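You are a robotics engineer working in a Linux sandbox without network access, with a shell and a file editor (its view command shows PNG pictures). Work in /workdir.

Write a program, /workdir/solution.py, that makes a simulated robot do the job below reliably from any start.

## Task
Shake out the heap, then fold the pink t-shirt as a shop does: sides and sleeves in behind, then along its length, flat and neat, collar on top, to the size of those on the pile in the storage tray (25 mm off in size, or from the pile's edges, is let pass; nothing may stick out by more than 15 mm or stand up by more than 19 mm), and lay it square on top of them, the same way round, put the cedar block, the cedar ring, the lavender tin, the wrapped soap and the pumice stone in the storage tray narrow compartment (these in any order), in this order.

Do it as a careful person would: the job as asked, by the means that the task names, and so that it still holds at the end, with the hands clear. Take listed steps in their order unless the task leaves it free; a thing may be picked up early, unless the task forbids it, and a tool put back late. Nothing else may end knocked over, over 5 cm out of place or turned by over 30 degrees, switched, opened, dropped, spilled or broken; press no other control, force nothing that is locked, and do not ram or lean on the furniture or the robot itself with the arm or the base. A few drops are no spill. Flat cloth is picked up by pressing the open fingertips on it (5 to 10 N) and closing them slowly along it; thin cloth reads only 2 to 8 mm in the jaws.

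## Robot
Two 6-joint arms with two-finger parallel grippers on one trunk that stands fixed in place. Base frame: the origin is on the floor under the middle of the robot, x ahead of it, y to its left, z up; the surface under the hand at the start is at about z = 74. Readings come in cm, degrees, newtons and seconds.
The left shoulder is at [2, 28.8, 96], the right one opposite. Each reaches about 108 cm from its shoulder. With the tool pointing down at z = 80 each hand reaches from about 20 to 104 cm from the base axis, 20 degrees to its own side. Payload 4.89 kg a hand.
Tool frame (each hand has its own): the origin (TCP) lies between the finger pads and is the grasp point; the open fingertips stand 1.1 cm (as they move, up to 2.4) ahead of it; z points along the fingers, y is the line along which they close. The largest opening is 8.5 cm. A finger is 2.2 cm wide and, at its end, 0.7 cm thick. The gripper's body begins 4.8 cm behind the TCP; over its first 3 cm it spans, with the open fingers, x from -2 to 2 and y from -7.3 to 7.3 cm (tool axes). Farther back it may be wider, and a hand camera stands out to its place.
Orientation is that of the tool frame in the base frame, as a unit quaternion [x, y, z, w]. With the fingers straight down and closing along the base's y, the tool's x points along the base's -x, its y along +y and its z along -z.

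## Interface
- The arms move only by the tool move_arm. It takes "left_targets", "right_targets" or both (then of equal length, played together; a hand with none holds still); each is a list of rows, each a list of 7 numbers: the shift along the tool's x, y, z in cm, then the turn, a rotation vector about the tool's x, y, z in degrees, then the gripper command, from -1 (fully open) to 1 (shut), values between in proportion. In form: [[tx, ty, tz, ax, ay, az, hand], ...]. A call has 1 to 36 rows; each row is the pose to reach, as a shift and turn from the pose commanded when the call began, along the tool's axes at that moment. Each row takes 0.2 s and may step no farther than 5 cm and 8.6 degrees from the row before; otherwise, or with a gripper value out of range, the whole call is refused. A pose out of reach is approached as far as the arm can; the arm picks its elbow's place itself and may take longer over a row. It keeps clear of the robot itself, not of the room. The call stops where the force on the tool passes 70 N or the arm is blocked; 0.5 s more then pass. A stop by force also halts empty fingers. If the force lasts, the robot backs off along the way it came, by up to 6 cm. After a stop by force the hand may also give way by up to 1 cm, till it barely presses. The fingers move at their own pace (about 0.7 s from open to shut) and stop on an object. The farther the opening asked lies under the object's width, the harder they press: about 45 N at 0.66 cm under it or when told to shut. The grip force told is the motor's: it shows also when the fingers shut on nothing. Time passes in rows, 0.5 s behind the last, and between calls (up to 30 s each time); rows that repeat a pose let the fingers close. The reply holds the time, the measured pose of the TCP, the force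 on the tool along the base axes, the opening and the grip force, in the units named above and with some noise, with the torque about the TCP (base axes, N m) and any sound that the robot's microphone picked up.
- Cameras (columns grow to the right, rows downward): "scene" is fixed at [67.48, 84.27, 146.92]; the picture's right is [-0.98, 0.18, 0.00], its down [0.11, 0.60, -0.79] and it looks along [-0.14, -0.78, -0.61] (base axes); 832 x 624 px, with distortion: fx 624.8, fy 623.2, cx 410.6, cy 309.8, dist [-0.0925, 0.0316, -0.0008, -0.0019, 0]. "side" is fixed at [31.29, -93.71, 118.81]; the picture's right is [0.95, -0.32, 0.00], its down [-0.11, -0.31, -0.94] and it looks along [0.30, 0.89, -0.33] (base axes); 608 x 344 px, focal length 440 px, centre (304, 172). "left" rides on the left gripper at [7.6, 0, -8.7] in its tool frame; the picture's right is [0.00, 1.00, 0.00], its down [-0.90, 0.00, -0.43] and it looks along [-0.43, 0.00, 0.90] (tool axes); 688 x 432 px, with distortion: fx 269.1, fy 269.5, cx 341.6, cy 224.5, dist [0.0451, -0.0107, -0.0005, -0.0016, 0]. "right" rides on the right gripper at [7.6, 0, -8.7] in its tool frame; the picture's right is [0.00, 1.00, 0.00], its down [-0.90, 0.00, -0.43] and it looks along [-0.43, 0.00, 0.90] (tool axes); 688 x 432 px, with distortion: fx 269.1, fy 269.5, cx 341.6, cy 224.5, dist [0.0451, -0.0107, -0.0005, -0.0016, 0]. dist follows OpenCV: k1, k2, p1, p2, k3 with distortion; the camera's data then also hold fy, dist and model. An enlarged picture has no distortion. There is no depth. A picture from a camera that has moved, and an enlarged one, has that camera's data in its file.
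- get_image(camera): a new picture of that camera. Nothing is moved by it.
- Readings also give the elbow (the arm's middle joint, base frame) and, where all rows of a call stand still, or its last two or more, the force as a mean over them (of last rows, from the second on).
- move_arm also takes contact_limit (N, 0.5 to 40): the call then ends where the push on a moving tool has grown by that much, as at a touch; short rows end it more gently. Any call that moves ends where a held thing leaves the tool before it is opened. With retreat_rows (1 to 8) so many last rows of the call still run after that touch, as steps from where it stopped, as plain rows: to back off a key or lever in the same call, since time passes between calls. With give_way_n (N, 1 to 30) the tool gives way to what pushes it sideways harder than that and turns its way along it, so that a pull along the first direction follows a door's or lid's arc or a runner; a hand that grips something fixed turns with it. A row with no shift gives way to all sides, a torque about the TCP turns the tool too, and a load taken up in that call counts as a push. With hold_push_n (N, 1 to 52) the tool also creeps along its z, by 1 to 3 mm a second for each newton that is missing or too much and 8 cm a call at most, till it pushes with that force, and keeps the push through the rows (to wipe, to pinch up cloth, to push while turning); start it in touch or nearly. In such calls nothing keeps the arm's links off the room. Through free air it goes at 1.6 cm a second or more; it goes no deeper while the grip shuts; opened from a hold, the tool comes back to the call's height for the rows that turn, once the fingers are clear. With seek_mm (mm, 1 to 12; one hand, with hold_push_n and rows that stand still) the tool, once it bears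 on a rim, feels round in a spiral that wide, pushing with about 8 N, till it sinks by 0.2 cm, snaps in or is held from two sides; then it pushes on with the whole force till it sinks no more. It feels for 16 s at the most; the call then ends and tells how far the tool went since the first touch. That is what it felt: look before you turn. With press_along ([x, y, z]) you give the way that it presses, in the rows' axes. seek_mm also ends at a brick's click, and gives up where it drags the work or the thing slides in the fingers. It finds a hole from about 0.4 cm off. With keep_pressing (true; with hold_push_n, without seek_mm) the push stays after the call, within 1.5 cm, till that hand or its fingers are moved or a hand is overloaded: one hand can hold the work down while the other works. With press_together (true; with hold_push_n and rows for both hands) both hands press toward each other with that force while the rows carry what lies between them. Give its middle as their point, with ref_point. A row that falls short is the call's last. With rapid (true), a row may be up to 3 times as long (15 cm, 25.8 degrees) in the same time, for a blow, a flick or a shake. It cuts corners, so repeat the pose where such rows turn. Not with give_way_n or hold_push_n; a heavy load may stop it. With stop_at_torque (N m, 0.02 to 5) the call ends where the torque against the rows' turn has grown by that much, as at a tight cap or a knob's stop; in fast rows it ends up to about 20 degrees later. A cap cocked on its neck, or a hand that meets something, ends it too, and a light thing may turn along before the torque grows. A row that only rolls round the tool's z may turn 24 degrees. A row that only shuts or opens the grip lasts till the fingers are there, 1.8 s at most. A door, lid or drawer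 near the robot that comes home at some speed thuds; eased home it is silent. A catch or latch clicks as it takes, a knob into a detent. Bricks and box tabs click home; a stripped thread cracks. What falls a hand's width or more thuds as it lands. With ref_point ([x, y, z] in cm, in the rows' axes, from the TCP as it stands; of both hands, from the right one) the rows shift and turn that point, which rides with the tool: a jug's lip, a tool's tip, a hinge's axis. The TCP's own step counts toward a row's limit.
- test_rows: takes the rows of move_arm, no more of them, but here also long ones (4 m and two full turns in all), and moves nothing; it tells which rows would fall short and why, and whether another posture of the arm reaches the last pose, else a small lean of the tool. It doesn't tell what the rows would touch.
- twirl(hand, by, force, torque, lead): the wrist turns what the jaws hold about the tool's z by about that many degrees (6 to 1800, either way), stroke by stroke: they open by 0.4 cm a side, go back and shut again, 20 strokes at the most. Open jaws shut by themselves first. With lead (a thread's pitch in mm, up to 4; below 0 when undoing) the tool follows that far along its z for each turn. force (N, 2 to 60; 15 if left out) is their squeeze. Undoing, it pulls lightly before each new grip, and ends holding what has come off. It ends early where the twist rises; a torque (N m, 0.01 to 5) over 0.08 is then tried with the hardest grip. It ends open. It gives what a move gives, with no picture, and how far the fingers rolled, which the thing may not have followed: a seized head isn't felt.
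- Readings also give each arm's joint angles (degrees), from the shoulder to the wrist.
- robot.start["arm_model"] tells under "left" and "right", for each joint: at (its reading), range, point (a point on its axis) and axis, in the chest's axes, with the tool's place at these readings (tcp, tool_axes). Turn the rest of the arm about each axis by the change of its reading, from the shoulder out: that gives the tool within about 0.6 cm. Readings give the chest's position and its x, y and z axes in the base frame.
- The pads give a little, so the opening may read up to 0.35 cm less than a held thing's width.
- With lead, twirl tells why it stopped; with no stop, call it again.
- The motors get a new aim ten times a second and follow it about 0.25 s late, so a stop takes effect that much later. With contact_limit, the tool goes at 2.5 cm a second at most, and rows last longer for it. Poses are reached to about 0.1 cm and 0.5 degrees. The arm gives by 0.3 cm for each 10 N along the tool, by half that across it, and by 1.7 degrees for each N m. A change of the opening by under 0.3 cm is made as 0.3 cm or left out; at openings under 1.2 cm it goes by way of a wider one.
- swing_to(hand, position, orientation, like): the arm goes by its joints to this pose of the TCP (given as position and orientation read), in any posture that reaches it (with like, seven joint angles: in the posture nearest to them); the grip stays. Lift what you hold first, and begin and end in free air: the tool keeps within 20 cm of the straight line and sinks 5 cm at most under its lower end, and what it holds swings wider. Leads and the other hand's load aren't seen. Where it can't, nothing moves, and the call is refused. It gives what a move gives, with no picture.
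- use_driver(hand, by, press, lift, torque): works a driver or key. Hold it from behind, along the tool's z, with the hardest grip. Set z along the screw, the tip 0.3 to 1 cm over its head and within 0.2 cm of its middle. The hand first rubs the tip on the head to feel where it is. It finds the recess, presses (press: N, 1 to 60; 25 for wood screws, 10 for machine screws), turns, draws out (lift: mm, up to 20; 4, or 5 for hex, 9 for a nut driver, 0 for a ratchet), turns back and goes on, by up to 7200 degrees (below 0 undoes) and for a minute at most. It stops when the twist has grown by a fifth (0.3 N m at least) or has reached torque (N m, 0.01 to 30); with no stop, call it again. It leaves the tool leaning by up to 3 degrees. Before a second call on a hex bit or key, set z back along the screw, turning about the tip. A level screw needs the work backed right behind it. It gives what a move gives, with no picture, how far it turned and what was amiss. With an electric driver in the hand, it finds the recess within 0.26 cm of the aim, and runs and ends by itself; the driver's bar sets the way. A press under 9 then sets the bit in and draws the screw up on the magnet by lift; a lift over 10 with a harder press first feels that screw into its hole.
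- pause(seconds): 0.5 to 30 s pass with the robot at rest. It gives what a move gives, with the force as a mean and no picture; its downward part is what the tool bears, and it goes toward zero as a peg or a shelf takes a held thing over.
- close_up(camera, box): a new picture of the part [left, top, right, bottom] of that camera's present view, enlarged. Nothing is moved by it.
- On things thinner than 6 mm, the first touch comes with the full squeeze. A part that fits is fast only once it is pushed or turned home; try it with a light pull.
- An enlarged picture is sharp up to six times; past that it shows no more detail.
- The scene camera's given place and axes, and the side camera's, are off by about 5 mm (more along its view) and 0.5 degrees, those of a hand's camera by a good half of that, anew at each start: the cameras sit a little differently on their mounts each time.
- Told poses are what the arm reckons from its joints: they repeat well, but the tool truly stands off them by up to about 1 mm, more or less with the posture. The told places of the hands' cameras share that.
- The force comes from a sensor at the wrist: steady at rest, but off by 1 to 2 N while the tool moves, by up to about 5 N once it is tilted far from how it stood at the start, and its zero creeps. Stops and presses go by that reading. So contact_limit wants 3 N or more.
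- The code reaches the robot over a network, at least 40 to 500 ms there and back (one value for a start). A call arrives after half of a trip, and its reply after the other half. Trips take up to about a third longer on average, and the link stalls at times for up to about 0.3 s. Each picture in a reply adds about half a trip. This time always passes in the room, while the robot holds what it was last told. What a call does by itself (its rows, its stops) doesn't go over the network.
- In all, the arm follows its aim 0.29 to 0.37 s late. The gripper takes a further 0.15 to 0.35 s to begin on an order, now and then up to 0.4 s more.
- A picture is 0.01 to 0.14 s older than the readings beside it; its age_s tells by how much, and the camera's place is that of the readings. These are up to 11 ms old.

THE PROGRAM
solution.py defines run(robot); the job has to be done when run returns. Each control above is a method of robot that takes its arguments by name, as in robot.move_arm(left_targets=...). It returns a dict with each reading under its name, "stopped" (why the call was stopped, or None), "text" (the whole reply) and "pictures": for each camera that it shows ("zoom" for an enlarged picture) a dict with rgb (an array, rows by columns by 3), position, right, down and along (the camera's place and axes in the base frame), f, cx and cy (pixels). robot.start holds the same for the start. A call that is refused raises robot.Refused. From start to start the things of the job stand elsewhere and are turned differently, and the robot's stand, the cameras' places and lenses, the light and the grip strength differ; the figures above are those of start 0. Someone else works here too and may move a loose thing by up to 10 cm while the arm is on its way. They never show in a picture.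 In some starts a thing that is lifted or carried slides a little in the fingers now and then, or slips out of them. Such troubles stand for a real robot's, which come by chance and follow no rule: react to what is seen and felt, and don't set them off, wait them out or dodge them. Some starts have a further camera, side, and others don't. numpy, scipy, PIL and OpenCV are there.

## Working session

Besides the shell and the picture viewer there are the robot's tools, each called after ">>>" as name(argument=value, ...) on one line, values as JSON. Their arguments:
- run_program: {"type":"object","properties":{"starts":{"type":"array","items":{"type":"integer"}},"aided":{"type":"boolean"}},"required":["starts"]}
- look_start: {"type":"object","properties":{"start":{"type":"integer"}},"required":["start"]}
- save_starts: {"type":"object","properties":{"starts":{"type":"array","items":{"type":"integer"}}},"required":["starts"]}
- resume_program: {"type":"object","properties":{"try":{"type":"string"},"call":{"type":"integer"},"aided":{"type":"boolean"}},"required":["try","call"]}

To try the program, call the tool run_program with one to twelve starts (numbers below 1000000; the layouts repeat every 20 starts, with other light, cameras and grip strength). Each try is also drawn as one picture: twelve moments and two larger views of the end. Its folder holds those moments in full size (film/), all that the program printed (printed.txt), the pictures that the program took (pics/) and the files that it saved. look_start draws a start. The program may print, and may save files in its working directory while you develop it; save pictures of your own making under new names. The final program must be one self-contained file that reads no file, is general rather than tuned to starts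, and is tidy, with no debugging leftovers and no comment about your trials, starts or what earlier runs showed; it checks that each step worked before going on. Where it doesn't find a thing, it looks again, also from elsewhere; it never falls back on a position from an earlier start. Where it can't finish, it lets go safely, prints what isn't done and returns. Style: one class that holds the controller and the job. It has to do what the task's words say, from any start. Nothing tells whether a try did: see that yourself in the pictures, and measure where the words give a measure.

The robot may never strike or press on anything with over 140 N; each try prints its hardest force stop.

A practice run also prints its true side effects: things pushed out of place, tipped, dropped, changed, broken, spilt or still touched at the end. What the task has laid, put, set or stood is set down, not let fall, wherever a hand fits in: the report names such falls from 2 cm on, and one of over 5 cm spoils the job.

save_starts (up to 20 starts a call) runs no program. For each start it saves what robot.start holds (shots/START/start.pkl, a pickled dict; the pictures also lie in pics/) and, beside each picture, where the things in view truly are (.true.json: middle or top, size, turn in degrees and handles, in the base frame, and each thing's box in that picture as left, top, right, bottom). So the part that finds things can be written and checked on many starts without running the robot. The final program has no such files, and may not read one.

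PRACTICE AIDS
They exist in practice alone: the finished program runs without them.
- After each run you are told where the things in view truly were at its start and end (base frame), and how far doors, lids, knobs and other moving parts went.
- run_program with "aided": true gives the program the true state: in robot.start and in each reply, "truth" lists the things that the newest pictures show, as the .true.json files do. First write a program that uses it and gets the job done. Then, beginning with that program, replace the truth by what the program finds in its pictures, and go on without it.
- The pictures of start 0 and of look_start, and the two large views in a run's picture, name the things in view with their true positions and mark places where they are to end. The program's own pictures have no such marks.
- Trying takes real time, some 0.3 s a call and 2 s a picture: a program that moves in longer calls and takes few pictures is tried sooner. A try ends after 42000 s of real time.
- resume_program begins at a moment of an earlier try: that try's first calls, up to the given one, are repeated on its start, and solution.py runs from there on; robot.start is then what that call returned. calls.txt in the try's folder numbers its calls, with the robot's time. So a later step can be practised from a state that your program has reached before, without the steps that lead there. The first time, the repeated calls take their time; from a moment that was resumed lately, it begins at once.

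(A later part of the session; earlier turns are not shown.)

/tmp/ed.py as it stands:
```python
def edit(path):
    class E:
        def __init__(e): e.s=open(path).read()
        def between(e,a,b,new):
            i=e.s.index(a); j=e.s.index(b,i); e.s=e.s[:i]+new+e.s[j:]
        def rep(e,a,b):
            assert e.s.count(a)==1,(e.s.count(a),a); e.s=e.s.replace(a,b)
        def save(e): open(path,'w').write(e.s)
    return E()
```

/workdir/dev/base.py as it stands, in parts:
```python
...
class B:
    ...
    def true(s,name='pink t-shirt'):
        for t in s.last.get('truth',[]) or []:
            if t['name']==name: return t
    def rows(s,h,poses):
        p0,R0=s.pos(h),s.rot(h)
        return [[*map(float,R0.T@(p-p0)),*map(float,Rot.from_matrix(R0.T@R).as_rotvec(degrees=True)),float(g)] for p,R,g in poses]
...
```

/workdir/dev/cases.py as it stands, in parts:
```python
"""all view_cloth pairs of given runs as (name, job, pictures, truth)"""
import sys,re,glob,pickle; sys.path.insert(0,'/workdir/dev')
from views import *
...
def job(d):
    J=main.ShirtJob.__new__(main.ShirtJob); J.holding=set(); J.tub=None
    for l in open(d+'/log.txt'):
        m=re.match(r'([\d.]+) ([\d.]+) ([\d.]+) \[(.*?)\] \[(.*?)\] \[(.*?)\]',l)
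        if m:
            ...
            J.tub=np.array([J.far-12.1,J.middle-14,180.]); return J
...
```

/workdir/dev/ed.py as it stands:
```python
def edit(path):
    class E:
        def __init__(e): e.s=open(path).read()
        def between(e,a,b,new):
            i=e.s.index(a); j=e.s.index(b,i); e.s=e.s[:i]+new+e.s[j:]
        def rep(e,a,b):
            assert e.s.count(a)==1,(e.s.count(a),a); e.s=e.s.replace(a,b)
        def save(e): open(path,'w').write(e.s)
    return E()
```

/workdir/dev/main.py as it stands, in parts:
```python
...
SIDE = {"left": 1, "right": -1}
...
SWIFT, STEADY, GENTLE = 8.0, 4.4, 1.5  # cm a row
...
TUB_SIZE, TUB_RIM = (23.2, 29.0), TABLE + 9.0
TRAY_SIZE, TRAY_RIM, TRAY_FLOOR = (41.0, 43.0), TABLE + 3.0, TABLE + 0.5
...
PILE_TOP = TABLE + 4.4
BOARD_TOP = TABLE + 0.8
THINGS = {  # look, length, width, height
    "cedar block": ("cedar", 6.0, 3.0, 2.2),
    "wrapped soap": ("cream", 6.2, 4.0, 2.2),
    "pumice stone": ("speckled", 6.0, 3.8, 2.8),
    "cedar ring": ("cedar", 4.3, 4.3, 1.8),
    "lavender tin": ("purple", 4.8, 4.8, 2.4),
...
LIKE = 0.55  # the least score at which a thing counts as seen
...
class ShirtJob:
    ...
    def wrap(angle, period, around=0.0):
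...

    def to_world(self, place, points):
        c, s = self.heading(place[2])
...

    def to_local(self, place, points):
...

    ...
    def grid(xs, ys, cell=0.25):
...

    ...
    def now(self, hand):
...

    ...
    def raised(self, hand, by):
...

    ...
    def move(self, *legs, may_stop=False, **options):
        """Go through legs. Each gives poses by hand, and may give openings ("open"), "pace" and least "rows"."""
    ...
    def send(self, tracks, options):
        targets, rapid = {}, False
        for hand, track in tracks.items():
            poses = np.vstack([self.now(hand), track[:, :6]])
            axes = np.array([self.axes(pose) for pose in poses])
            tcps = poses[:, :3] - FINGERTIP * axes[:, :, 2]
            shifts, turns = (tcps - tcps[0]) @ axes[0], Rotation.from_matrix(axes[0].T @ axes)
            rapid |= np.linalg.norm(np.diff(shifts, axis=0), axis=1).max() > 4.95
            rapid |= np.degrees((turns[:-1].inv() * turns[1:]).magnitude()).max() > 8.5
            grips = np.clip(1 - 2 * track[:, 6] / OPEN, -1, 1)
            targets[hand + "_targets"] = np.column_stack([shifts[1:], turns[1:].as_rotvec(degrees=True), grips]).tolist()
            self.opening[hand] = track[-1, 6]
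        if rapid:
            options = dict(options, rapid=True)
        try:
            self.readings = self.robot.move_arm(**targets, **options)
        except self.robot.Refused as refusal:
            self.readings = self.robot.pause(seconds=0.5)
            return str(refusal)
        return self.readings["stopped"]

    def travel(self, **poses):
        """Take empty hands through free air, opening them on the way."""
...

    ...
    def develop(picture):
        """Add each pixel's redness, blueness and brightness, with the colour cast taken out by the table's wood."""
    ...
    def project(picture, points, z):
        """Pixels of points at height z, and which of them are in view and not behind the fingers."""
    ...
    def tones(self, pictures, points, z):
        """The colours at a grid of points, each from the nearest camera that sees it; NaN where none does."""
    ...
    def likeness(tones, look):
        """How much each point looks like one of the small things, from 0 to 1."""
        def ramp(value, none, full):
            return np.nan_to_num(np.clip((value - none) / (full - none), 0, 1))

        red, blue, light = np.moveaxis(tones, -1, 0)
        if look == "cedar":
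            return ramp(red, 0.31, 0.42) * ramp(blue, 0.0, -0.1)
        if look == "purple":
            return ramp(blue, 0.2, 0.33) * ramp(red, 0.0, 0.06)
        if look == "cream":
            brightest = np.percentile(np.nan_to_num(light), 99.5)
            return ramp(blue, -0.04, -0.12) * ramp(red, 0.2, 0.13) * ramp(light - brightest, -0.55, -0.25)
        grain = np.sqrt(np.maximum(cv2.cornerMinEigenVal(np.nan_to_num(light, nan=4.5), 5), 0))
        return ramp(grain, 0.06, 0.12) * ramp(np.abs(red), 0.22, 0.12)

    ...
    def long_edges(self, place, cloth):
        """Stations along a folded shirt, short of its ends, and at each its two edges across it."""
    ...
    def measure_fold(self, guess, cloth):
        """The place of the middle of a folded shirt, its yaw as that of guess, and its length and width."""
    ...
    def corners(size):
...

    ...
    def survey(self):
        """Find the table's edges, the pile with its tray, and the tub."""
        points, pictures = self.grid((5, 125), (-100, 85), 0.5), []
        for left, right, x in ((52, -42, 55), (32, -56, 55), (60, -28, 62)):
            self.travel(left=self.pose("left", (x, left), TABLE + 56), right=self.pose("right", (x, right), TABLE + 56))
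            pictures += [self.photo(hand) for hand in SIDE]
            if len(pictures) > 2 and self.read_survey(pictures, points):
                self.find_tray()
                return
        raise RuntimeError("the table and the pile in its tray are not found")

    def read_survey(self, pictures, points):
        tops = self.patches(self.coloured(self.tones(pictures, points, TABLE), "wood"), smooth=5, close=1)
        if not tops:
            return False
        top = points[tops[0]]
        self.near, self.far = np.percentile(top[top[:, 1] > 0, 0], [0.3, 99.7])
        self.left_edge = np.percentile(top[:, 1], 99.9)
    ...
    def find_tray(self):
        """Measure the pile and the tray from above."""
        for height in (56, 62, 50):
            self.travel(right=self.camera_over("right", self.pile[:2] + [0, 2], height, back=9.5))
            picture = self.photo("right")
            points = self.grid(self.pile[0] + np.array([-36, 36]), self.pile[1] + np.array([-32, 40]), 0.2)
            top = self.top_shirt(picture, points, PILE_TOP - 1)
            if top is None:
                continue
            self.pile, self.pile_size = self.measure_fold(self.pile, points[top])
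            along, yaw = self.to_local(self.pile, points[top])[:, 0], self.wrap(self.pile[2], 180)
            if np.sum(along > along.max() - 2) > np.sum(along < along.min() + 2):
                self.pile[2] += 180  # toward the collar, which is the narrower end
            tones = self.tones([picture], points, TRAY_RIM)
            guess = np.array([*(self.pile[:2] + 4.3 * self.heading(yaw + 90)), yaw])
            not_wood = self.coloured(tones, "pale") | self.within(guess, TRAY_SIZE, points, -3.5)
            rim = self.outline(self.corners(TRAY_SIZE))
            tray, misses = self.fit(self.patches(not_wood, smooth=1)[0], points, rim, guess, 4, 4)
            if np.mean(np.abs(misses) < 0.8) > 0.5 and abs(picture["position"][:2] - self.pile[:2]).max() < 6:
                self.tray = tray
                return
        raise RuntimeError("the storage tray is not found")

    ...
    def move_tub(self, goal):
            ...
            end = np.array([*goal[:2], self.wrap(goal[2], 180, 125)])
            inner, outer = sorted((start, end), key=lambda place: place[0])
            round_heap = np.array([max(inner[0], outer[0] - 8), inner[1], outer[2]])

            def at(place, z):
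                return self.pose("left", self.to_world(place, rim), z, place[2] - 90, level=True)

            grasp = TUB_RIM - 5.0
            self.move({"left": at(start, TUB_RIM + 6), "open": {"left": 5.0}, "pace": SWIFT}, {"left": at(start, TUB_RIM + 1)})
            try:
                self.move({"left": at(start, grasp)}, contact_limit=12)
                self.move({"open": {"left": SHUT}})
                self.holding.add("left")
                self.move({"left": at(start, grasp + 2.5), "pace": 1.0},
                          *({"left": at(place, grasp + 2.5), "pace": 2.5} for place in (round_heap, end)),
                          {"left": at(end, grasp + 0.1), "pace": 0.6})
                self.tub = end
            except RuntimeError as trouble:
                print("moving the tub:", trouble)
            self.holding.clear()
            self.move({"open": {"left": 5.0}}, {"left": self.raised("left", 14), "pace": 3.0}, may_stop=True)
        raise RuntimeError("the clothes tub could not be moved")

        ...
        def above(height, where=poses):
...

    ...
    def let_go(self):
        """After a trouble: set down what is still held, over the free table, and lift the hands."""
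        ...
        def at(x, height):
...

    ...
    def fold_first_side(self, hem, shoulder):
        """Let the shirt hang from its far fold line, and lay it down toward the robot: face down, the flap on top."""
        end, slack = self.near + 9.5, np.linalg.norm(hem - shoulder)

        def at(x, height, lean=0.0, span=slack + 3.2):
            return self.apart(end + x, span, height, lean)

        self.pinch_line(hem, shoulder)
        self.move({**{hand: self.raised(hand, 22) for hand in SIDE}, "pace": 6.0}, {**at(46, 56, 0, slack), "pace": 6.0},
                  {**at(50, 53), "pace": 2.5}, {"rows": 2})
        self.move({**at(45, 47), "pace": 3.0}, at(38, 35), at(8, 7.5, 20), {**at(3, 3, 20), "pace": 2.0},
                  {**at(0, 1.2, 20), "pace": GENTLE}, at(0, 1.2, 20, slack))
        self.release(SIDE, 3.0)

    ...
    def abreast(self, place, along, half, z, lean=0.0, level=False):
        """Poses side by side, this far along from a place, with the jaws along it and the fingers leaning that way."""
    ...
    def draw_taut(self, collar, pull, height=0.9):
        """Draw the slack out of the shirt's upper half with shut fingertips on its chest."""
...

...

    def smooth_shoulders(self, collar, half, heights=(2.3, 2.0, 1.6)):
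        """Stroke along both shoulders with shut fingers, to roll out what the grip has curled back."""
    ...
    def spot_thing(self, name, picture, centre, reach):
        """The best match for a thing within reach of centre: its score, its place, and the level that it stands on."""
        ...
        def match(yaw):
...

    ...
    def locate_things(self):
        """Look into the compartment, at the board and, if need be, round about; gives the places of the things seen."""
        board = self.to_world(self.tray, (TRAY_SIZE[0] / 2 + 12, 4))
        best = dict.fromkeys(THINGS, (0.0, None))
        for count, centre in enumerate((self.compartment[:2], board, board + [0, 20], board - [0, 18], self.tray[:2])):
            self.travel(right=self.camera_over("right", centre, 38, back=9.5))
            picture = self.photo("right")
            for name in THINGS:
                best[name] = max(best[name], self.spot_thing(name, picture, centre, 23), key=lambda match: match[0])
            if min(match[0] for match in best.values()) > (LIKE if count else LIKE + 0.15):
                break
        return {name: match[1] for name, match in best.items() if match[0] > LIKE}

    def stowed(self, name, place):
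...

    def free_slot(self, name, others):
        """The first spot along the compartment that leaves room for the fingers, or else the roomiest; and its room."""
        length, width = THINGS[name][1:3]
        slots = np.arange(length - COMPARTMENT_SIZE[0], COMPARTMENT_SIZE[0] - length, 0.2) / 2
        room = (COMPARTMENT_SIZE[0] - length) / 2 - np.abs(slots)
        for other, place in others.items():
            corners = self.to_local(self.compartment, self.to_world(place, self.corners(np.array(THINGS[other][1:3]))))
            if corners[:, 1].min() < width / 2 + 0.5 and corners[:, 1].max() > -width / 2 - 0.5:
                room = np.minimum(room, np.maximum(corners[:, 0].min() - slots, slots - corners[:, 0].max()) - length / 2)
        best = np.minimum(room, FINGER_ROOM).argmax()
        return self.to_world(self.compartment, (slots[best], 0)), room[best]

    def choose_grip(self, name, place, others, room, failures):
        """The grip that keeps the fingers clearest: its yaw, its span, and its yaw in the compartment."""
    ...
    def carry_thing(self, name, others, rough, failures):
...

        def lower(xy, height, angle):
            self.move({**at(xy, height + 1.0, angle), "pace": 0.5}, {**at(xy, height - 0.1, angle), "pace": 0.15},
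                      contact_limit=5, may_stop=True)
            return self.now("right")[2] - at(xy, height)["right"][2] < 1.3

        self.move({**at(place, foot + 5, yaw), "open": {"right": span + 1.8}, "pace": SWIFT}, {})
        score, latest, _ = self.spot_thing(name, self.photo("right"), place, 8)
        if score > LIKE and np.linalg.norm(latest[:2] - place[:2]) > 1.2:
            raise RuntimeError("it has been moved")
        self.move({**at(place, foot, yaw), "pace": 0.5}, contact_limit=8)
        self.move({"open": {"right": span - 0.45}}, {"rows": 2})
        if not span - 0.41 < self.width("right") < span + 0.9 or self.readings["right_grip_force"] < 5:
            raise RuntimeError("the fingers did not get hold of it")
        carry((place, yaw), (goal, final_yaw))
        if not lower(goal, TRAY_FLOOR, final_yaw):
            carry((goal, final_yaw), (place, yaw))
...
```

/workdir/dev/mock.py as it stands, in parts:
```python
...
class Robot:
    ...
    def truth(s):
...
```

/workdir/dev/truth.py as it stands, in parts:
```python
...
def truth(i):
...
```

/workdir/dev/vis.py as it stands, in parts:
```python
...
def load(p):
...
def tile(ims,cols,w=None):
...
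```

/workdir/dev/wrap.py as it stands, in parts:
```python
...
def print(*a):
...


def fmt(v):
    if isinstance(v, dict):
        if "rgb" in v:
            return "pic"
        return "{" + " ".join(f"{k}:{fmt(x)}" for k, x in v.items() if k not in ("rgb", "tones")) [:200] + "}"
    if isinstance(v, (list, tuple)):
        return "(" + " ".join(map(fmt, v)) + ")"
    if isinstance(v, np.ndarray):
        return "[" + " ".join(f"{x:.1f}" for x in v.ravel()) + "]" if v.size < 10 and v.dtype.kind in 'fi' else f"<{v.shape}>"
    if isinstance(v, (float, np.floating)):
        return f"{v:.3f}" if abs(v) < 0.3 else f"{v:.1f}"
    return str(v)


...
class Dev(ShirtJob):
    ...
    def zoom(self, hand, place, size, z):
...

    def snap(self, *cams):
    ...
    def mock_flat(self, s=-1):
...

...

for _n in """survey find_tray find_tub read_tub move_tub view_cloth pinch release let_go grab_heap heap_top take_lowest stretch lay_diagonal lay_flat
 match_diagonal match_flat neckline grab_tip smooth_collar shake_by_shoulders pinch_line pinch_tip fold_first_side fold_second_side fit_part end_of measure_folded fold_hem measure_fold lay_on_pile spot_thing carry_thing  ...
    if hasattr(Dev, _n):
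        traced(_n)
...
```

```bash
cd /workdir; cat > /tmp/e4.py <<'EOF'
import sys; sys.path.insert(0,'/workdir/dev')
from ed import edit
e=edit('/workdir/dev/main.py')
e.rep('''            targets[hand + "_targets"] = np.column_stack([shifts[1:], turns[1:].as_rotvec(degrees=True), grips]).tolist()
''','''            rows = np.column_stack([shifts[1:], turns[1:].as_rotvec(degrees=True), grips])
            targets[hand + "_targets"] = rows.tolist()
''')
e.rep('''"pace": SWIFT}, {"left": at(start, TUB_RIM + 1)})''','''"pace": SWIFT},
                      {"left": at(start, TUB_RIM + 1)})''')
e.rep('''        self.move({**{hand: self.raised(hand, 22) for hand in SIDE}, "pace": 6.0}, {**at(46, 56, 0, slack), "pace": 6.0},
                  {**at(50, 53), "pace": 2.5}, {"rows": 2})''','''        self.move({**{hand: self.raised(hand, 22) for hand in SIDE}, "pace": 6.0},
                  {**at(46, 56, 0, slack), "pace": 6.0}, {**at(50, 53), "pace": 2.5}, {"rows": 2})''')
e.rep('''            if corners[:, 1].min() < width / 2 + 0.5 and corners[:, 1].max() > -width / 2 - 0.5:
                room = np.minimum(room, np.maximum(corners[:, 0].min() - slots, slots - corners[:, 0].max()) - length / 2)
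''','''            low, high = corners.min(0), corners.max(0)
            if max(low[1], -high[1]) < width / 2 + 0.5:
                room = np.minimum(room, np.maximum(low[0] - slots, slots - high[0]) - length / 2)
''')
e.rep('''            except RuntimeError as trouble:
                print("folding the shirt:", trouble)''','''            except (RuntimeError, ValueError) as trouble:
                print("folding the shirt:", trouble)''')
e.rep('''            except RuntimeError as trouble:
                print("stopped:", trouble)''','''            except (RuntimeError, ValueError, self.robot.Refused) as trouble:
                print("stopped:", trouble)''')
e.save()
EOF
python3 /tmp/e4.py; awk 'length>120{print FILENAME": "FNR": "length}' dev/main.py
cat > dev/t8.py <<'EOF'
from cases import *
from main import *
import time
J=job('runs/015_start42')
def pic(p): return dict(J.develop({a:b for a,b in load(p).items() if not isinstance(b,str)}),shut=False)
for n in (225,234,258,269,289,294,306):
    P=pic(f'runs/015_start42/pics/{n}_right.png'); t=time.time()
    r={name:J.spot_thing(name,P,P['position'][:2],23) for name in THINGS}
    print(n,P['position'].round(0),'%.1fs'%(time.time()-t),*[f"{k[:7]}{k[-2:]} {v[0]:.2f} {v[1].round(1)} {v[2]} {'IN' if J.stowed(k,v[1]) else ''} |" for k,v in r.items()])
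    pl={k:v[1] for k,v in r.items() if v[0]>LIKE}
    if n in(225,258,289):
        for k in pl:
            o={a:b for a,b in pl.items() if a!=k}; g,room=J.free_slot(k,o)
            print('    ',k,g.round(1),round(room,1),np.round(J.choose_grip(k,pl[k],o,room,0),1))
EOF
python3 dev/t8.py; ls runs/006_start16/pics | grep png | tr '\n' ' '; grep -n "hover\|F " dev/p4.py | head
```

```text
225 [ 53. -50. 130.] 1.8s cedar bck 0.17 [ 31. -39.  99.] 74.0  | wrappedap 0.36 [ 31.9 -69.2  88.5] 74.0  | pumice ne 0.10 [ 59.3 -71.6 150. ] 74.0  | cedar rng 0.10 [ 32.3 -36.    0.6] 74.0  | lavendein 0.03 [ 49.  -56.4   0.6] 74.5  |
234 [ 84. -43. 112.] 1.8s cedar bck 0.85 [ 82.7 -34.8 114. ] 74.8  | wrappedap 0.94 [ 82.8 -42.4 109.5] 74.8  | pumice ne 0.79 [ 85.4 -51.9 106.5] 74.8  | cedar rng 0.77 [ 90.5 -45.4   0.6] 74.8  | lavendein 0.59 [ 88.  -35.7   0.6] 74.8  |
258 [ 83. -43. 112.] 1.8s cedar bck 0.85 [ 82.8 -34.8 114. ] 74.8  | wrappedap 0.88 [ 67.6 -31.1   6. ] 74.5 IN | pumice ne 0.09 [ 71.7 -32.  117. ] 74.5  | cedar rng 0.77 [ 90.6 -45.5   0.6] 74.8  | lavendein 0.61 [ 87.8 -35.8   0.6] 74.8  |
     cedar block [ 37.8 -30.4] 1.9 [ 0.9 24.   6.  90.6]
     wrapped soap [ 37.9 -30.4] 1.9 [-0.3  6.   4.   0.6]
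     cedar ring [ 37.  -30.4] 1.9 [ 1.  90.   4.3 90.6]
     lavender tin [ 37.2 -30.4] 1.9 [ 1.  20.   4.8 90.6]
269 [ 62. -31. 100.] 1.8s cedar bck 0.60 [ 81.3 -34.5 114. ] 74.8  | wrappedap 0.64 [ 67.4 -31.1   6. ] 74.5 IN | pumice ne 0.84 [ 54.8 -31.1  -1.5] 74.5 IN | cedar rng 0.76 [ 61.7 -30.6   0.6] 74.5 IN | lavendein 0.00 [ 64.1 -40.7   0.6] 74.5  |
289 [ 38. -31. 100.] 1.8s cedar bck 0.90 [ 38.1 -31.2   0. ] 74.5 IN | wrappedap 0.09 [ 42.7 -34.2  18. ] 74.5  | pumice ne 0.75 [ 54.2 -31.1  -1.5] 74.5 IN | cedar rng 0.58 [ 60.1 -30.6   0.6] 74.5 IN | lavendein 0.00 [ 35.  -39.3   0.6] 74.5  |
     cedar block [ 37.8 -30.4] 1.9 [-0.1 90.   6.  90.6]
     pumice stone [ 46.  -30.3] 1.9 [-0.1 -1.5  3.8  0.6]
     cedar ring [ 45.2 -30.3] 1.9 [-0.2  0.   4.3 90.6]
294 [ 68. -31.  98.] 1.8s cedar bck 0.51 [ 61.4 -30.5   0. ] 74.5 IN | wrappedap 0.77 [ 67.5 -31.    6. ] 74.5 IN | pumice ne 0.74 [ 54.8 -31.1  -1.5] 74.5 IN | cedar rng 0.74 [ 61.9 -30.7   0.6] 74.5 IN | lavendein 0.69 [ 87.5 -35.7   0.6] 74.8  |
306 [ 68. -31. 100.] 1.8s cedar bck 0.51 [ 61.4 -30.5   0. ] 74.5 IN | wrappedap 0.20 [ 65.8 -30.9  63. ] 74.5 IN | pumice ne 0.74 [ 55.  -31.   -1.5] 74.5 IN | cedar rng 0.75 [ 61.9 -30.5   0.6] 74.5 IN | lavendein 0.59 [ 68.5 -30.8   0.6] 74.5 IN |
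000_left.png 000_right.png 000_scene.png 000_side.png 002_left.png 003_right.png 006_left.png 007_right.png 009_left.png 010_right.png 011_zoom.png 014_left.png 015_right.png 016_zoom.png 018_left.png 019_right.png 020_zoom.png 023_right.png 
```

```bash
cd /workdir; cat > dev/t9.py <<'EOF'
from cases import *
from main import *
J=job('runs/015_start42'); J.near=0; J.far=200
def pic(p): return dict(J.develop({a:b for a,b in load(p).items() if not isinstance(b,str)}),shut=False)
ims=[]
for d in sorted(glob.glob('runs/00[5678]_*')+glob.glob('runs/015_start42')):
    T={t['name']:t for t in json.load(open(glob.glob('shots/%d/pics/000_scene.true.json'%(int(d.split('start')[1])%20))[0]))} if 0 else None
    from truth import truth
    T=truth(int(d.split('start')[1])%20); c=np.array(T['lavender tin']['centre'][:2]); done=0
    for p in sorted(glob.glob(d+'/pics/*_right.png')):
        if '/000' in p: continue
        j=json.load(open(p[:-4]+'.json')); pos=np.array(j['position'])
        if np.linalg.norm(pos[:2]-c)>14 or pos[2]>116 or pos[2]<105: continue
        P=pic(p); r={n:J.spot_thing(n,P,pos[:2],23) for n in THINGS}
        tin=r['lavender tin'][1]; G=J.grid(tin[0]+np.array([-4,4]),tin[1]+np.array([-4,4]),.05); t=J.tones([P],G,77.2); m=np.linalg.norm(G-tin[:2],axis=-1)<2
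        print(p[5:],round(pos[2]),[round(float(v[0]),2) for v in r.values()],'err',(tin[:2]-c).round(1),'red',np.percentile(t[m][:,0],[10,50,90]).round(2),'blue',np.percentile(t[m][:,1],[10,50,90]).round(2))
        u,v,_=J.project(P,G,77.2); ims.append(cv2.remap(P['rgb'],u,v,1)); break
save('dev/o.png',tile(ims,10))
EOF
python3 dev/t9.py
```

```text
005_start12/pics/019_right.png 116 [0.85, 0.95, 0.75, 0.75, 0.67] err [-0.2  0.2] red [0.08 0.24 0.26] blue [0.23 0.52 0.55]
007_start0/pics/028_right.png 112 [0.82, 0.95, 0.76, 0.8, 0.7] err [ 0.1 -0.5] red [0.07 0.21 0.22] blue [0.22 0.52 0.55]
007_start1/pics/028_right.png 112 [0.89, 0.91, 0.83, 0.8, 0.72] err [ 0.4 -0.1] red [0.12 0.26 0.27] blue [0.25 0.53 0.54]
007_start16/pics/028_right.png 112 [0.84, 0.92, 0.77, 0.84, 0.76] err [-0.3 -0. ] red [0.12 0.25 0.26] blue [0.24 0.5  0.53]
007_start19/pics/028_right.png 112 [0.85, 0.92, 0.71, 0.74, 0.69] err [ 0.3 -0.1] red [0.1  0.21 0.22] blue [0.19 0.44 0.45]
007_start2/pics/028_right.png 112 [0.91, 0.92, 0.84, 0.81, 0.74] err [ 0.1 -0.2] red [0.11 0.25 0.26] blue [0.26 0.54 0.56]
008_start1/pics/057_right.png 112 [0.9, 0.91, 0.82, 0.8, 0.73] err [ 0.4 -0.1] red [0.11 0.24 0.25] blue [0.23 0.52 0.54]
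008_start15/pics/058_right.png 112 [0.88, 0.94, 0.8, 0.72, 0.71] err [-0.  -0.4] red [0.07 0.22 0.24] blue [0.25 0.54 0.57]
008_start2/pics/057_right.png 112 [0.91, 0.92, 0.83, 0.81, 0.75] err [ 0.1 -0.3] red [0.1  0.23 0.25] blue [0.26 0.54 0.57]
008_start7/pics/057_right.png 112 [0.88, 0.94, 0.8, 0.79, 0.79] err [-0.1 -0. ] red [0.07 0.23 0.24] blue [0.2  0.47 0.5 ]
008_start9/pics/058_right.png 112 [0.74, 0.94, 0.7, 0.75, 0.62] err [-0.1 -0.1] red [0.05 0.21 0.23] blue [0.28 0.61 0.63]
015_start42/pics/227_right.png 112 [0.8, 0.94, 0.8, 0.77, 0.65] err [ 0.1 -0.3] red [0.09 0.24 0.25] blue [0.26 0.54 0.56]
```

View /workdir/dev/o.png

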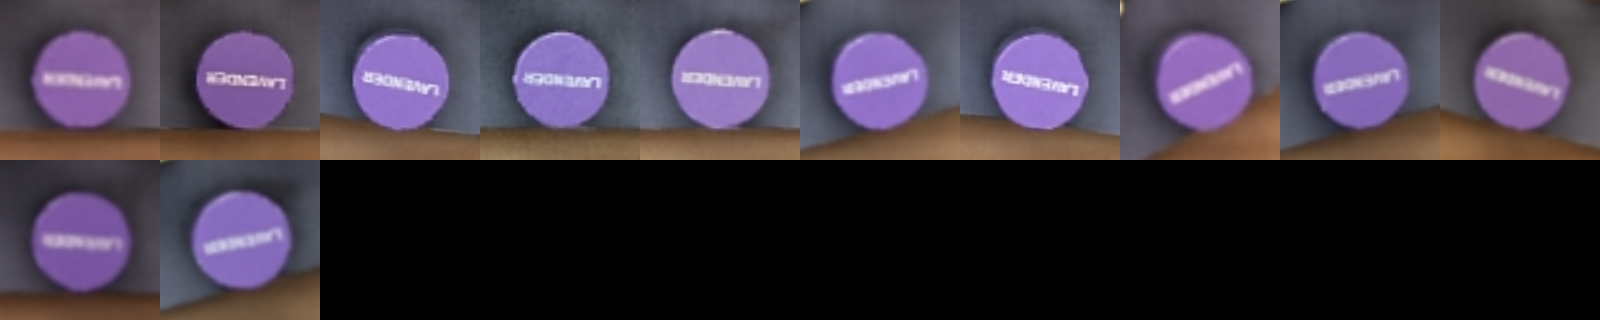

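```bash
cd /workdir; cat > /tmp/e5.py <<'EOF'
import sys; sys.path.insert(0,'/workdir/dev')
from ed import edit
e=edit('/workdir/dev/main.py')
e.rep('''            return ramp(blue, 0.2, 0.33) * ramp(red, 0.0, 0.06)
''','''            lettered = ramp(blue, 0.28, 0.42) * ramp(red, 0.05, 0.15)
            return cv2.morphologyEx(lettered, cv2.MORPH_CLOSE, cv2.getStructuringElement(cv2.MORPH_ELLIPSE, (13, 13)))
''')
e.rep('''            if min(match[0] for match in best.values()) > (LIKE if count else LIKE + 0.15):
                break
        return {name: match[1] for name, match in best.items() if match[0] > LIKE}
''','''            places = {name: place for name, (score, place, _) in best.items() if score > LIKE and not any(
                other[0] > score and np.linalg.norm(other[1][:2] - place[:2]) < 1.5 for other in best.values())}
            if len(places) == len(THINGS) and (count or all(self.stowed(*thing) for thing in places.items())):
                break
        return places
''')
e.rep("best = dict.fromkeys(THINGS, (0.0, None))","best = dict.fromkeys(THINGS, (0.0, None, None))")
e.save()
EOF
python3 /tmp/e5.py; python3 dev/t9.py | cut -c1-90; cat > dev/t10.py <<'EOF'
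from cases import *
from main import *
from truth import truth
J=job('runs/015_start42'); J.near=0; J.far=200
def pic(p): return dict(J.develop({a:b for a,b in load(p).items() if not isinstance(b,str)}),shut=False)
ims=[]
for d in sorted(glob.glob('runs/00[56]_*')):
    T=truth(int(d.split('start')[1])%20); p=sorted(glob.glob(d+'/pics/*_right.png'))[-1]; P=pic(p)
    tip=P['position'][:2]+[0,7.6]
    out=[]
    for n in THINGS:
        c=np.array(T[n]['centre'][:2])
        if np.linalg.norm(c-tip)<9:
            s,pl,f=J.spot_thing(n,P,c,8); out.append(f"{n[-5:]} d{np.linalg.norm(c-tip):.0f} {s:.2f} {(pl[:2]-c).round(1)} {f}")
    print(p[5:],P['position'].round(0),*out,sep=' | '); ims.append(cv2.resize(P['rgb'],None,fx=.5,fy=.5))
save('dev/o.png',tile(ims,4))
EOF
python3 dev/t10.py
```

```text
005_start12/pics/019_right.png 116 [0.85, 0.95, 0.75, 0.75, 0.88] err [-0.2  0.2] red [0.0
007_start0/pics/028_right.png 112 [0.82, 0.95, 0.76, 0.8, 0.89] err [ 0.1 -0.3] red [0.07 
007_start1/pics/028_right.png 112 [0.89, 0.91, 0.83, 0.8, 0.91] err [ 0.4 -0.1] red [0.12 
007_start16/pics/028_right.png 112 [0.84, 0.92, 0.77, 0.84, 0.92] err [-0.3 -0. ] red [0.1
007_start19/pics/028_right.png 112 [0.85, 0.92, 0.71, 0.74, 0.89] err [ 0.3 -0.1] red [0.1
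007_start2/pics/028_right.png 112 [0.91, 0.92, 0.84, 0.81, 0.91] err [ 0.1 -0.3] red [0.11
008_start1/pics/057_right.png 112 [0.9, 0.91, 0.82, 0.8, 0.92] err [ 0.4 -0.1] red [0.11 0
008_start15/pics/058_right.png 112 [0.88, 0.94, 0.8, 0.72, 0.9] err [-0.  -0.3] red [0.07 
008_start2/pics/057_right.png 112 [0.91, 0.92, 0.83, 0.81, 0.92] err [ 0.1 -0.3] red [0.1 
008_start7/pics/057_right.png 112 [0.88, 0.94, 0.8, 0.79, 0.92] err [-0.1 -0. ] red [0.07 
008_start9/pics/058_right.png 112 [0.74, 0.94, 0.7, 0.75, 0.83] err [0. 0.] red [0.04 0.21
015_start42/pics/227_right.png 112 [0.8, 0.94, 0.8, 0.77, 0.85] err [ 0.1 -0.2] red [0.09 
005_start0/pics/022_right.png | [ 66. -36.  99.] | block d8 0.74 [-0.3 -0.1] 74.8
005_start1/pics/022_right.png | [ 68. -33.  99.]
005_start12/pics/023_right.png | [ 71. -41.  99.] | block d8 0.81 [-0.1 -0.2] 74.8
005_start19/pics/023_right.png | [ 66. -46.  99.] | block d8 0.73 [-0.6 -0.2] 74.8
005_start2/pics/003_right.png | [ 60. -53. 144.]
005_start5/pics/023_right.png | [ 67. -36.  99.] | block d8 0.80 [-0.2 -0.6] 74.8
006_start16/pics/023_right.png | [ 66. -26.  99.] | block d8 0.79 [-0.3 -0.3] 74.8
006_start27/pics/022_right.png | [ 69. -47.  99.]
006_start33/pics/022_right.png | [ 67. -41.  99.] | block d8 0.75 [-0.7 -0.3] 74.8
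006_start4/pics/023_right.png | [ 71. -41.  99.] | block d8 0.80 [-0.3 -0.7] 74.8
006_start48/pics/003_right.png | [ 60. -53. 144.]
006_start9/pics/003_right.png | [ 60. -53. 144.]
```

View /workdir/dev/o.png

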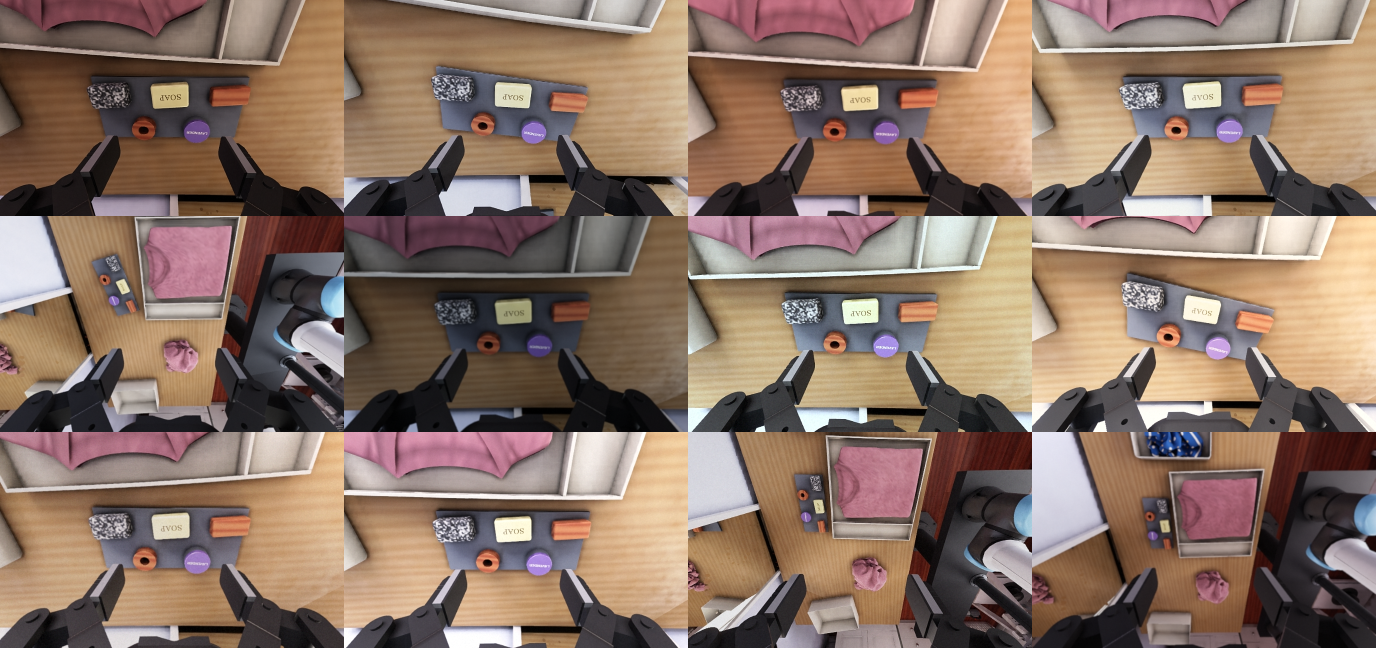

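```bash
cd /workdir; sed -i 's/place\[:2\]) > 1.2:/place[:2]) > 1.5:/' dev/main.py; python3 - <<'EOF'
import sys; sys.path.insert(0,'/workdir/dev')
from ed import edit
e=edit('/workdir/dev/wrap.py')
e.between('for _n in """survey','.split():','''for _n in """survey find_tray find_tub read_tub move_tub view_cloth pinch release let_go grab_heap heap_top take_lowest stretch lay_diagonal lay_flat
 match_diagonal match_spread neckband far_line grab_tip shake_by_shoulders pinch_line pinch_tip fold_first_side fold_second_side smooth_cuff fit_part end_of
 measure_folded fold_hem measure_fold lay_on_pile draw_taut smooth_shoulders view_pile judge_pile neaten take_back locate_things carry_thing free_slot"""''')
e.rep('''f"{v:.3f}" if abs(v) < 0.3 else''','''f"{v:.3f}" if abs(v) < 1 else''')
e.rep('''[:200] + "}"''','''[:300] + "}"''')
e.save()
EOF
cat > dev/x8.py <<'EOF'


class Enough(Exception):
    pass


class Job(Dev):
    filming = False
    flips = 0
    looks = 0
    lifted = None

    def check(self, name):
        if not self.mock and name in ("take_lowest", "lay_flat") and time.time() - _T0 > (7000 if name == "take_lowest" else 9500):
            raise Enough(name)

    # ---- mock hooks
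    def grab_heap(self, *a):
        hand = super().grab_heap(*a)
        if self.mock:
            self.robot.c.pin[hand] = tuple(v[:1] for v in self.robot.c.pin[hand])
        return hand

    def lay_diagonal(self):
        super().lay_diagonal()
        if self.mock:
            self.mock_flat(1)

    def lay_flat(self, *a, **k):
        super().lay_flat(*a, **k)
        if self.mock:
            self.mock_flat(1)

    def face_up(self, *a):
        self.flips += 1
        out = super().face_up(*a)
        return self.flips > 1 if self.mock else out

    def judge_pile(self, *a):
        return (1.0, 1.0, 1.0) if self.mock else super().judge_pile(*a)

    def spot_thing(self, name, picture, centre, reach):
        if self.mock:
            t = self.robot.T[name]
            return 0.9 * (np.abs(np.array(t["centre"][:2]) - centre[:2]).max() < reach), np.array([*t["centre"][:2], t["yaw"] if t["size"][0] > t["size"][1] + .5 else t["yaw"] + 90 if t["size"][1] > t["size"][0] + .5 else 0.0]), BOARD_TOP
        out = super().spot_thing(name, picture, centre, reach)
        t = self.things.get(name)
        if out[0] > 0.35 or reach < 20:
            print("   spot", name, reach, fmt(out), "true", t and (t["centre"], t.get("yaw")))
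        return out

    def carry_thing(self, name, *a):
        if self.mock:
            self.lifted = name
        super().carry_thing(name, *a)
        if self.mock:
            self.robot.T[name].update(centre=self.now("right")[:3].tolist(), yaw=self.tray[2] + (0 if self.robot.T[name]["size"][0] >= self.robot.T[name]["size"][1] else 90))
            self.lifted = None

    def send(self, tracks, options):
        out = super().send(tracks, options)
        if self.mock and self.lifted and self.opening["right"] < THINGS[self.lifted][1]:
            self.readings = dict(self.readings, right_grip_force=19, right_gripper_width=self.opening["right"] + 0.45)
        return out

    # ---- filming and trials
    def move(self, *legs, **k):
        out = super().move(*legs, **k)
        if self.holding and self.filming:
            self.snap("scene")
        return out

    def view_cloth(self):
        out = super().view_cloth()
        self.snap("scene")
        return out

    def measure_folded(self, guess, length):
        mask, points, _ = self.view_cloth()
        place, size = self.measure_fold(guess, points[mask])
        _, edges = self.long_edges(place, points[mask])
        print("   widths", np.round(edges[1] - edges[-1], 1)[::2])
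        if abs(size[0] - length) > 6 and not self.mock:
            raise RuntimeError("length")
        return place, size, mask, points

    def view_pile(self):
        out = super().view_pile()
        if not self.mock:
            self.zoom("right", self.pile, (46, 38), PILE_TOP + 2)
            self.snap("scene", "side")
        return out

    def look(self, collar, half, back=True):
        try:
            out = self.judge_pile(*self.view_pile())
        except (RuntimeError, ValueError) as e:
            print("   judge:", e)
            out = (0, 0, 0)
        if back:
            self.travel(**self.abreast(collar, 16, half, PILE_TOP + 20))
        return out

    def neaten(self, collar, half):
        self.filming = False
        kind = self.layout % 2
        print("   variant", kind)
        self.look(collar, half)
        self.draw_taut(collar, 2.1, (0.8, 1.15)[kind])
        self.look(collar, half)
        self.smooth_shoulders(collar, half)
        short, askew, hump = self.look(collar, half)
        if short > 1.8:
            self.draw_taut(collar, min(short - 0.4, 2.0), (0.6, 0.8)[kind])
        self.smooth_shoulders(collar, half - (0, 2)[kind], (2.3, 1.8, 1.3))
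        self.look(collar, half, False)
        return True

    def take_back(self):
        if not self.mock and time.time() - _T0 > 9000:
            raise Enough("take_back")
        super().take_back()

    def do_shirt(self):
        print(self.near, self.far, self.left_edge, fmt(self.pile), fmt(self.pile_size), fmt(self.tray))
        self.filming = True
        try:
            super().do_shirt()
        except Enough as e:
            builtins.print("capped", e)
            self.filming = False
            self.let_go()
        self.filming = False

    def return_tub(self):
        if "the t-shirt" not in self.undone and (self.mock or time.time() - _T0 < 11500) and self.flips:
            self.snap("scene")
            self.unravel = lambda hand: self.let_go()
            self.check = lambda name: None
            self.filming = True
            Dev.take_back(self)
            self.undone.append("the t-shirt")
        super().return_tub()
EOF
cat dev/main.py dev/wrap.py dev/x8.py > solution.py; for s in 1 19; do (python3 dev/mock.py $s > /tmp/m$s.txt 2>&1 &) ; done; sleep 100; tail -30 /tmp/m1.txt /tmp/m19.txt
```

```text
tail: option used in invalid context -- 3
```

```bash
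cd /workdir; for s in 1 19; do cat /tmp/m$s.txt | cut -c1-160 | tail -n 30; grep -v "^   [0-9]\|photo\|^        T" /tmp/mock$s/log.txt | cut -c1-150 | tail -n 22; done
```

```text
   !! call 71 row 8: arms gap 1.9
   !! call 72 row 0: arms gap 1.0
   !! call 73 row 0: arms gap 2.9
   !! call 74 row 0: arms gap 2.6
   !! call 75 row 0: arms gap 2.8
   !! call 76 row 4: arms gap 2.0
   !! call 76 row 12: left reach+0.9 at [ 61. -51. 115.]
   !! call 77 row 0: left reach+1.7 at [ 61. -52. 113.]
   !! call 77 row 3: arms gap 2.7
   !! call 78 row 0: arms gap -4.1
   !! call 79 row 0: arms gap -4.6
   !! call 82 row 6: arms gap 1.0
   !! call 83 row 0: arms gap -6.4
   !! call 84 row 0: arms gap -6.2
   !! call 87 row 6: arms gap 1.0
   !! call 88 row 0: arms gap -5.9
   !! call 89 row 0: arms gap -5.1
   !! call 92 row 6: arms gap 1.0
   !! call 93 row 0: arms gap -6.3
   !! call 94 row 0: arms gap -6.9
clock 451 real 54
time 450.9999999999997
< free_slot ([53.7 -16.9] 1.9) 
> locate_things () 
< locate_things {cedar block:[30.6 -14.5 -6.1] wrapped soap:[38.6 -15.4 -6.1] pumice stone:[46.6 -16.2 -6.1] cedar ring:[53.7 -16.9 0.0] lavender tin:
> carry_thing (lavender tin {cedar block:[30.6 -14.5 -6.1] wrapped soap:[38.6 -15.4 -6.1] pumice stone:[46.6 -16.2 -6.1] cedar ring:[53.7 -16.9 0.0]} 
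> free_slot (lavender tin {cedar block:[30.6 -14.5 -6.1] wrapped soap:[38.6 -15.4 -6.1] pumice stone:[46.6 -16.2 -6.1] cedar ring:[53.7 -16.9 0.0]}) 
< free_slot ([60.4 -17.7] 2.0) 
> locate_things () 
< locate_things {cedar block:[30.6 -14.5 -6.1] wrapped soap:[38.6 -15.4 -6.1] pumice stone:[46.6 -16.2 -6.1] cedar ring:[53.7 -16.9 0.0] lavender tin:
> take_back () 
> view_pile () 
< view_pile (<(7278, 2)> <(7278,)>) 
> pinch ({right:[50.7 -39.7 78.7 90.0 0.0 0.0]} 6.0) 
> take_lowest (right) {bunched:True}
> pinch_tip (left [36.5 12.8] [-0.7 0.7]) 
> pinch ({left:[36.5 12.8 74.0 -42.2 0.0 0.0]} 6.0) 
< take_lowest left 
> let_go () 
> view_cloth () 
< view_cloth (<(352, 366)> <(352, 366, 2)> {left:pic right:pic}) 
stopped: the shirt lies where the clothes tub stood
> let_go () 
not done: the t-shirt
   !! call 76 row 3: arms gap -0.9
   !! call 76 row 8: left reach+2.0 at [ 66. -50. 112.]
   !! call 77 row 0: left reach+13.4 at [ 65. -64. 110.]
   !! call 77 row 0: arms gap -0.1
   !! call 78 row 0: left reach+3.1 at [ 37. -64.  82.]
   !! call 78 row 0: arms gap -6.2
   !! call 79 row 0: arms gap -1.0
   !! call 82 row 6: arms gap 1.5
   !! call 82 row 11: left reach+3.7 at [ 42. -64.  99.]
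   !! call 83 row 0: left reach+2.0 at [ 42. -62.  97.]
   !! call 83 row 0: arms gap -6.6
   !! call 84 row 0: arms gap -7.8
   !! call 87 row 6: arms gap 1.5
   !! call 87 row 11: left reach+3.7 at [ 42. -64.  99.]
   !! call 88 row 0: left reach+4.1 at [ 42. -64.  96.]
   !! call 88 row 0: arms gap -5.2
   !! call 89 row 0: arms gap -4.8
   !! call 92 row 6: arms gap 1.5
   !! call 92 row 11: left reach+3.7 at [ 42. -64.  99.]
   !! call 93 row 0: left reach+3.6 at [ 42. -64.  96.]
   !! call 93 row 0: arms gap -6.0
   !! call 94 row 0: arms gap -5.4
clock 346 real 40
time 345.6999999999997
> measure_fold ([46.7 -51.8 182.0] <(42312, 2)>) 
< measure_fold ([50.6 -45.4 202.7] [57.8 38.9]) 
> measure_fold ([50.6 -45.4 382.7] <(42846, 2)>) 
< measure_fold ([49.6 -44.5 393.5] [60.8 37.6]) 
> measure_fold ([49.6 -44.5 573.5] <(37787, 2)>) 
< measure_fold ([49.5 -42.3 573.8] [57.9 33.1]) 
stopped: the storage tray is not found
> let_go () 
> take_back () 
> view_pile () 
< view_pile (<(2190, 2)> <(2190,)>) 
> pinch ({right:[57.3 -47.6 78.8 90.0 0.0 0.0]} 6.0) 
> take_lowest (right) {bunched:True}
> pinch_tip (left [37.2 11.6] [-0.7 0.7]) 
> pinch ({left:[37.2 11.6 74.0 -48.1 0.0 0.0]} 6.0) 
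< take_lowest left 
> let_go () 
> view_cloth () 
< view_cloth (<(352, 371)> <(352, 371, 2)> {left:pic right:pic}) 
stopped: the shirt lies where the clothes tub stood
> let_go () 
not done: the cedar block, the wrapped soap, the pumice stone, the cedar ring, the lavender tin, the t-shirt
```

```bash
cd /workdir; cat > /tmp/e6.py <<'EOF'
import sys; sys.path.insert(0,'/workdir/dev')
from ed import edit
e=edit('/workdir/dev/main.py')
e.between('''            along, yaw = self.to_local(self.pile, points[top])''','''            not_wood =''','''            tones = self.tones([picture], points, TRAY_RIM)
            guess = np.array([*self.to_world(self.pile, (0, 4.3)), self.pile[2]])
''')
e.rep('''                self.tray = tray
                return
''','''                self.tray = tray
                return points[top]
''')
e.rep('''"""Measure the pile and the tray from above."""''','''"""Measure the pile and the tray from above; gives the points of the pile's top."""''')
e.rep('''                self.find_tray()
                return
        raise RuntimeError("the table and the pile in its tray are not found")
''','''                break
        else:
            raise RuntimeError("the table and the pile in its tray are not found")
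        top = self.find_tray()
        along = self.to_local(self.pile, top)[:, 0]
        if np.sum(along > along.max() - 2) > 2 * np.sum(along < along.min() + 2):
            raise RuntimeError("the pile's collar, its narrow end, faces the robot: the arms cannot lay a shirt so")
''')
e.save()
EOF
python3 /tmp/e6.py; cat dev/main.py dev/wrap.py dev/x8.py > solution.py; python3 dev/mock.py 1 > /tmp/m1.txt 2>&1 & python3 dev/mock.py 19 > /tmp/m19.txt 2>&1; wait; for s in 1 19; do cat /tmp/m$s.txt | cut -c1-160 | tail -n 30;  done; cat dev/dry.py
```

```text
   !! call 71 row 8: arms gap 1.9
   !! call 72 row 0: arms gap 1.0
   !! call 73 row 0: arms gap 2.9
   !! call 74 row 0: arms gap 2.6
   !! call 75 row 0: arms gap 2.8
   !! call 76 row 12: arms gap 2.9
   !! call 77 row 0: arms gap 1.6
clock 429 real 31
time 428.6999999999996
clock 424 real 31
time 423.5999999999994
"""kinematic dry run of fold_hem, lay_on_pile for all layouts with nominal geometry"""
import sys; sys.path.insert(0,'/workdir/dev')
import numpy as np, cv2, main, traceback
from kin import ik,gap
from truth import truth
from mock import TABLE as TT
from scipy.spatial.transform import Rotation as Rot
class Dry(main.ShirtJob):
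    def __init__(s,i):
        s.P={}; s.opening={'left':8.5,'right':8.5}; s.holding=set(); s.near,s.left_edge=TT[i]; s.far=s.near+80
        T=truth(i); t=T['storage tray']; p=T['folded pink t-shirt77']
        s.tray=np.array([*t['centre'][:2],s.wrap(t['yaw'],90)]); s.pile=np.array([*p['centre'][:2],s.wrap(p['yaw'],90)]); s.pile_size=np.array([35.8,27.2]); s.tub=None
        s.P={h:s.camera_over(h,(s.near+30,s.middle+27*main.SIDE[h]),54) for h in main.SIDE}; s.readings={'stopped':None}; s.out=[]
    def now(s,h): return s.P[h].copy()
    def width(s,h): return max(1.0,s.opening[h])
    def photo(s,h): return None
    def cloth_in(s,*a): return None,None
    def send(s,tracks,options):
        name=[f.name for f in traceback.extract_stack() if f.name not in('send','move','travel','follow')][-1]
        worst=(99,''); bad=''; lean=0
        for k in range(len(next(iter(tracks.values())))):
            for h in tracks: s.P[h]=tracks[h][k,:6]; s.opening[h]=tracks[h][k,6]
            S={}
            for h,p in s.P.items():
                R=s.axes(p); q,S[h],b=ik(h,p[:3]-2.5*R[:,2],R); bad=bad or (b and h+b); lean=max(lean,abs(np.degrees(np.arcsin(R[2,0 if 0 else 0]))))
            if all(v is not None for v in S.values()):
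                g=gap(S['left'],S['right'])
                if g<worst[0]: worst=(g,f"l{s.P['left'].round().astype(int)} r{s.P['right'].round().astype(int)}")
        s.out.append((name,worst,bad,lean))
    def shape(s,place,poly):
        pts=s.grid((s.near-8,s.far),(s.tray_edge-14,s.left_edge+8)); m=np.zeros(pts.shape[:2],'u1')
        W=(s.to_world(place,poly)-pts[0,0])/.25; cv2.fillPoly(m,[W[:,::-1].round().astype('i4')],1); return m>0,pts
def poly(L,W):
    half=[(-L/2,W/2),(L/2-3.2,W/2),(L/2-1.6,9.3),(L/2,7.5),(L/2-1.3,4),(L/2-1.6,0)]
    return np.array(half+[(a,-b) for a,b in half[-2::-1]])
for i in map(int,sys.argv[1:]) if len(sys.argv)>1 else range(20):
    J=Dry(i); strip=np.array([J.near+22.0,J.middle+1.5,90.]); size=np.array([68.8,28.8])
    J.fold_hem(strip,size,*J.shape(strip,poly(*size)))
    tip=J.P['left'][1]+8.2
    J.travel(**{h:J.camera_over(h,(J.near+30,J.middle+27*main.SIDE[h]),54) for h in main.SIDE}); J.travel(right=J.camera_over('right',J.pile[:2]+[0,2],56,back=9.5))
    b=np.array([strip[0],tip-18.25,90.]); size=np.array([36.5,29.2])
    J.lay_on_pile(b,size,*J.shape(b,poly(*size))); J.leave_pile()
    print(i,TT[i],'pile',J.pile.round(),'tip %.0f crease-tray %.1f'%(tip,tip-36.5-J.tray_edge),'side lean %.0f'%max(o[3] for o in J.out if o[0] in('lay_on_pile','smooth_collar')))
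    for n,(g,w),bad,_ in J.out:
        if g<4 or bad: print('     ',n,'%.1f'%g,w,bad)
```

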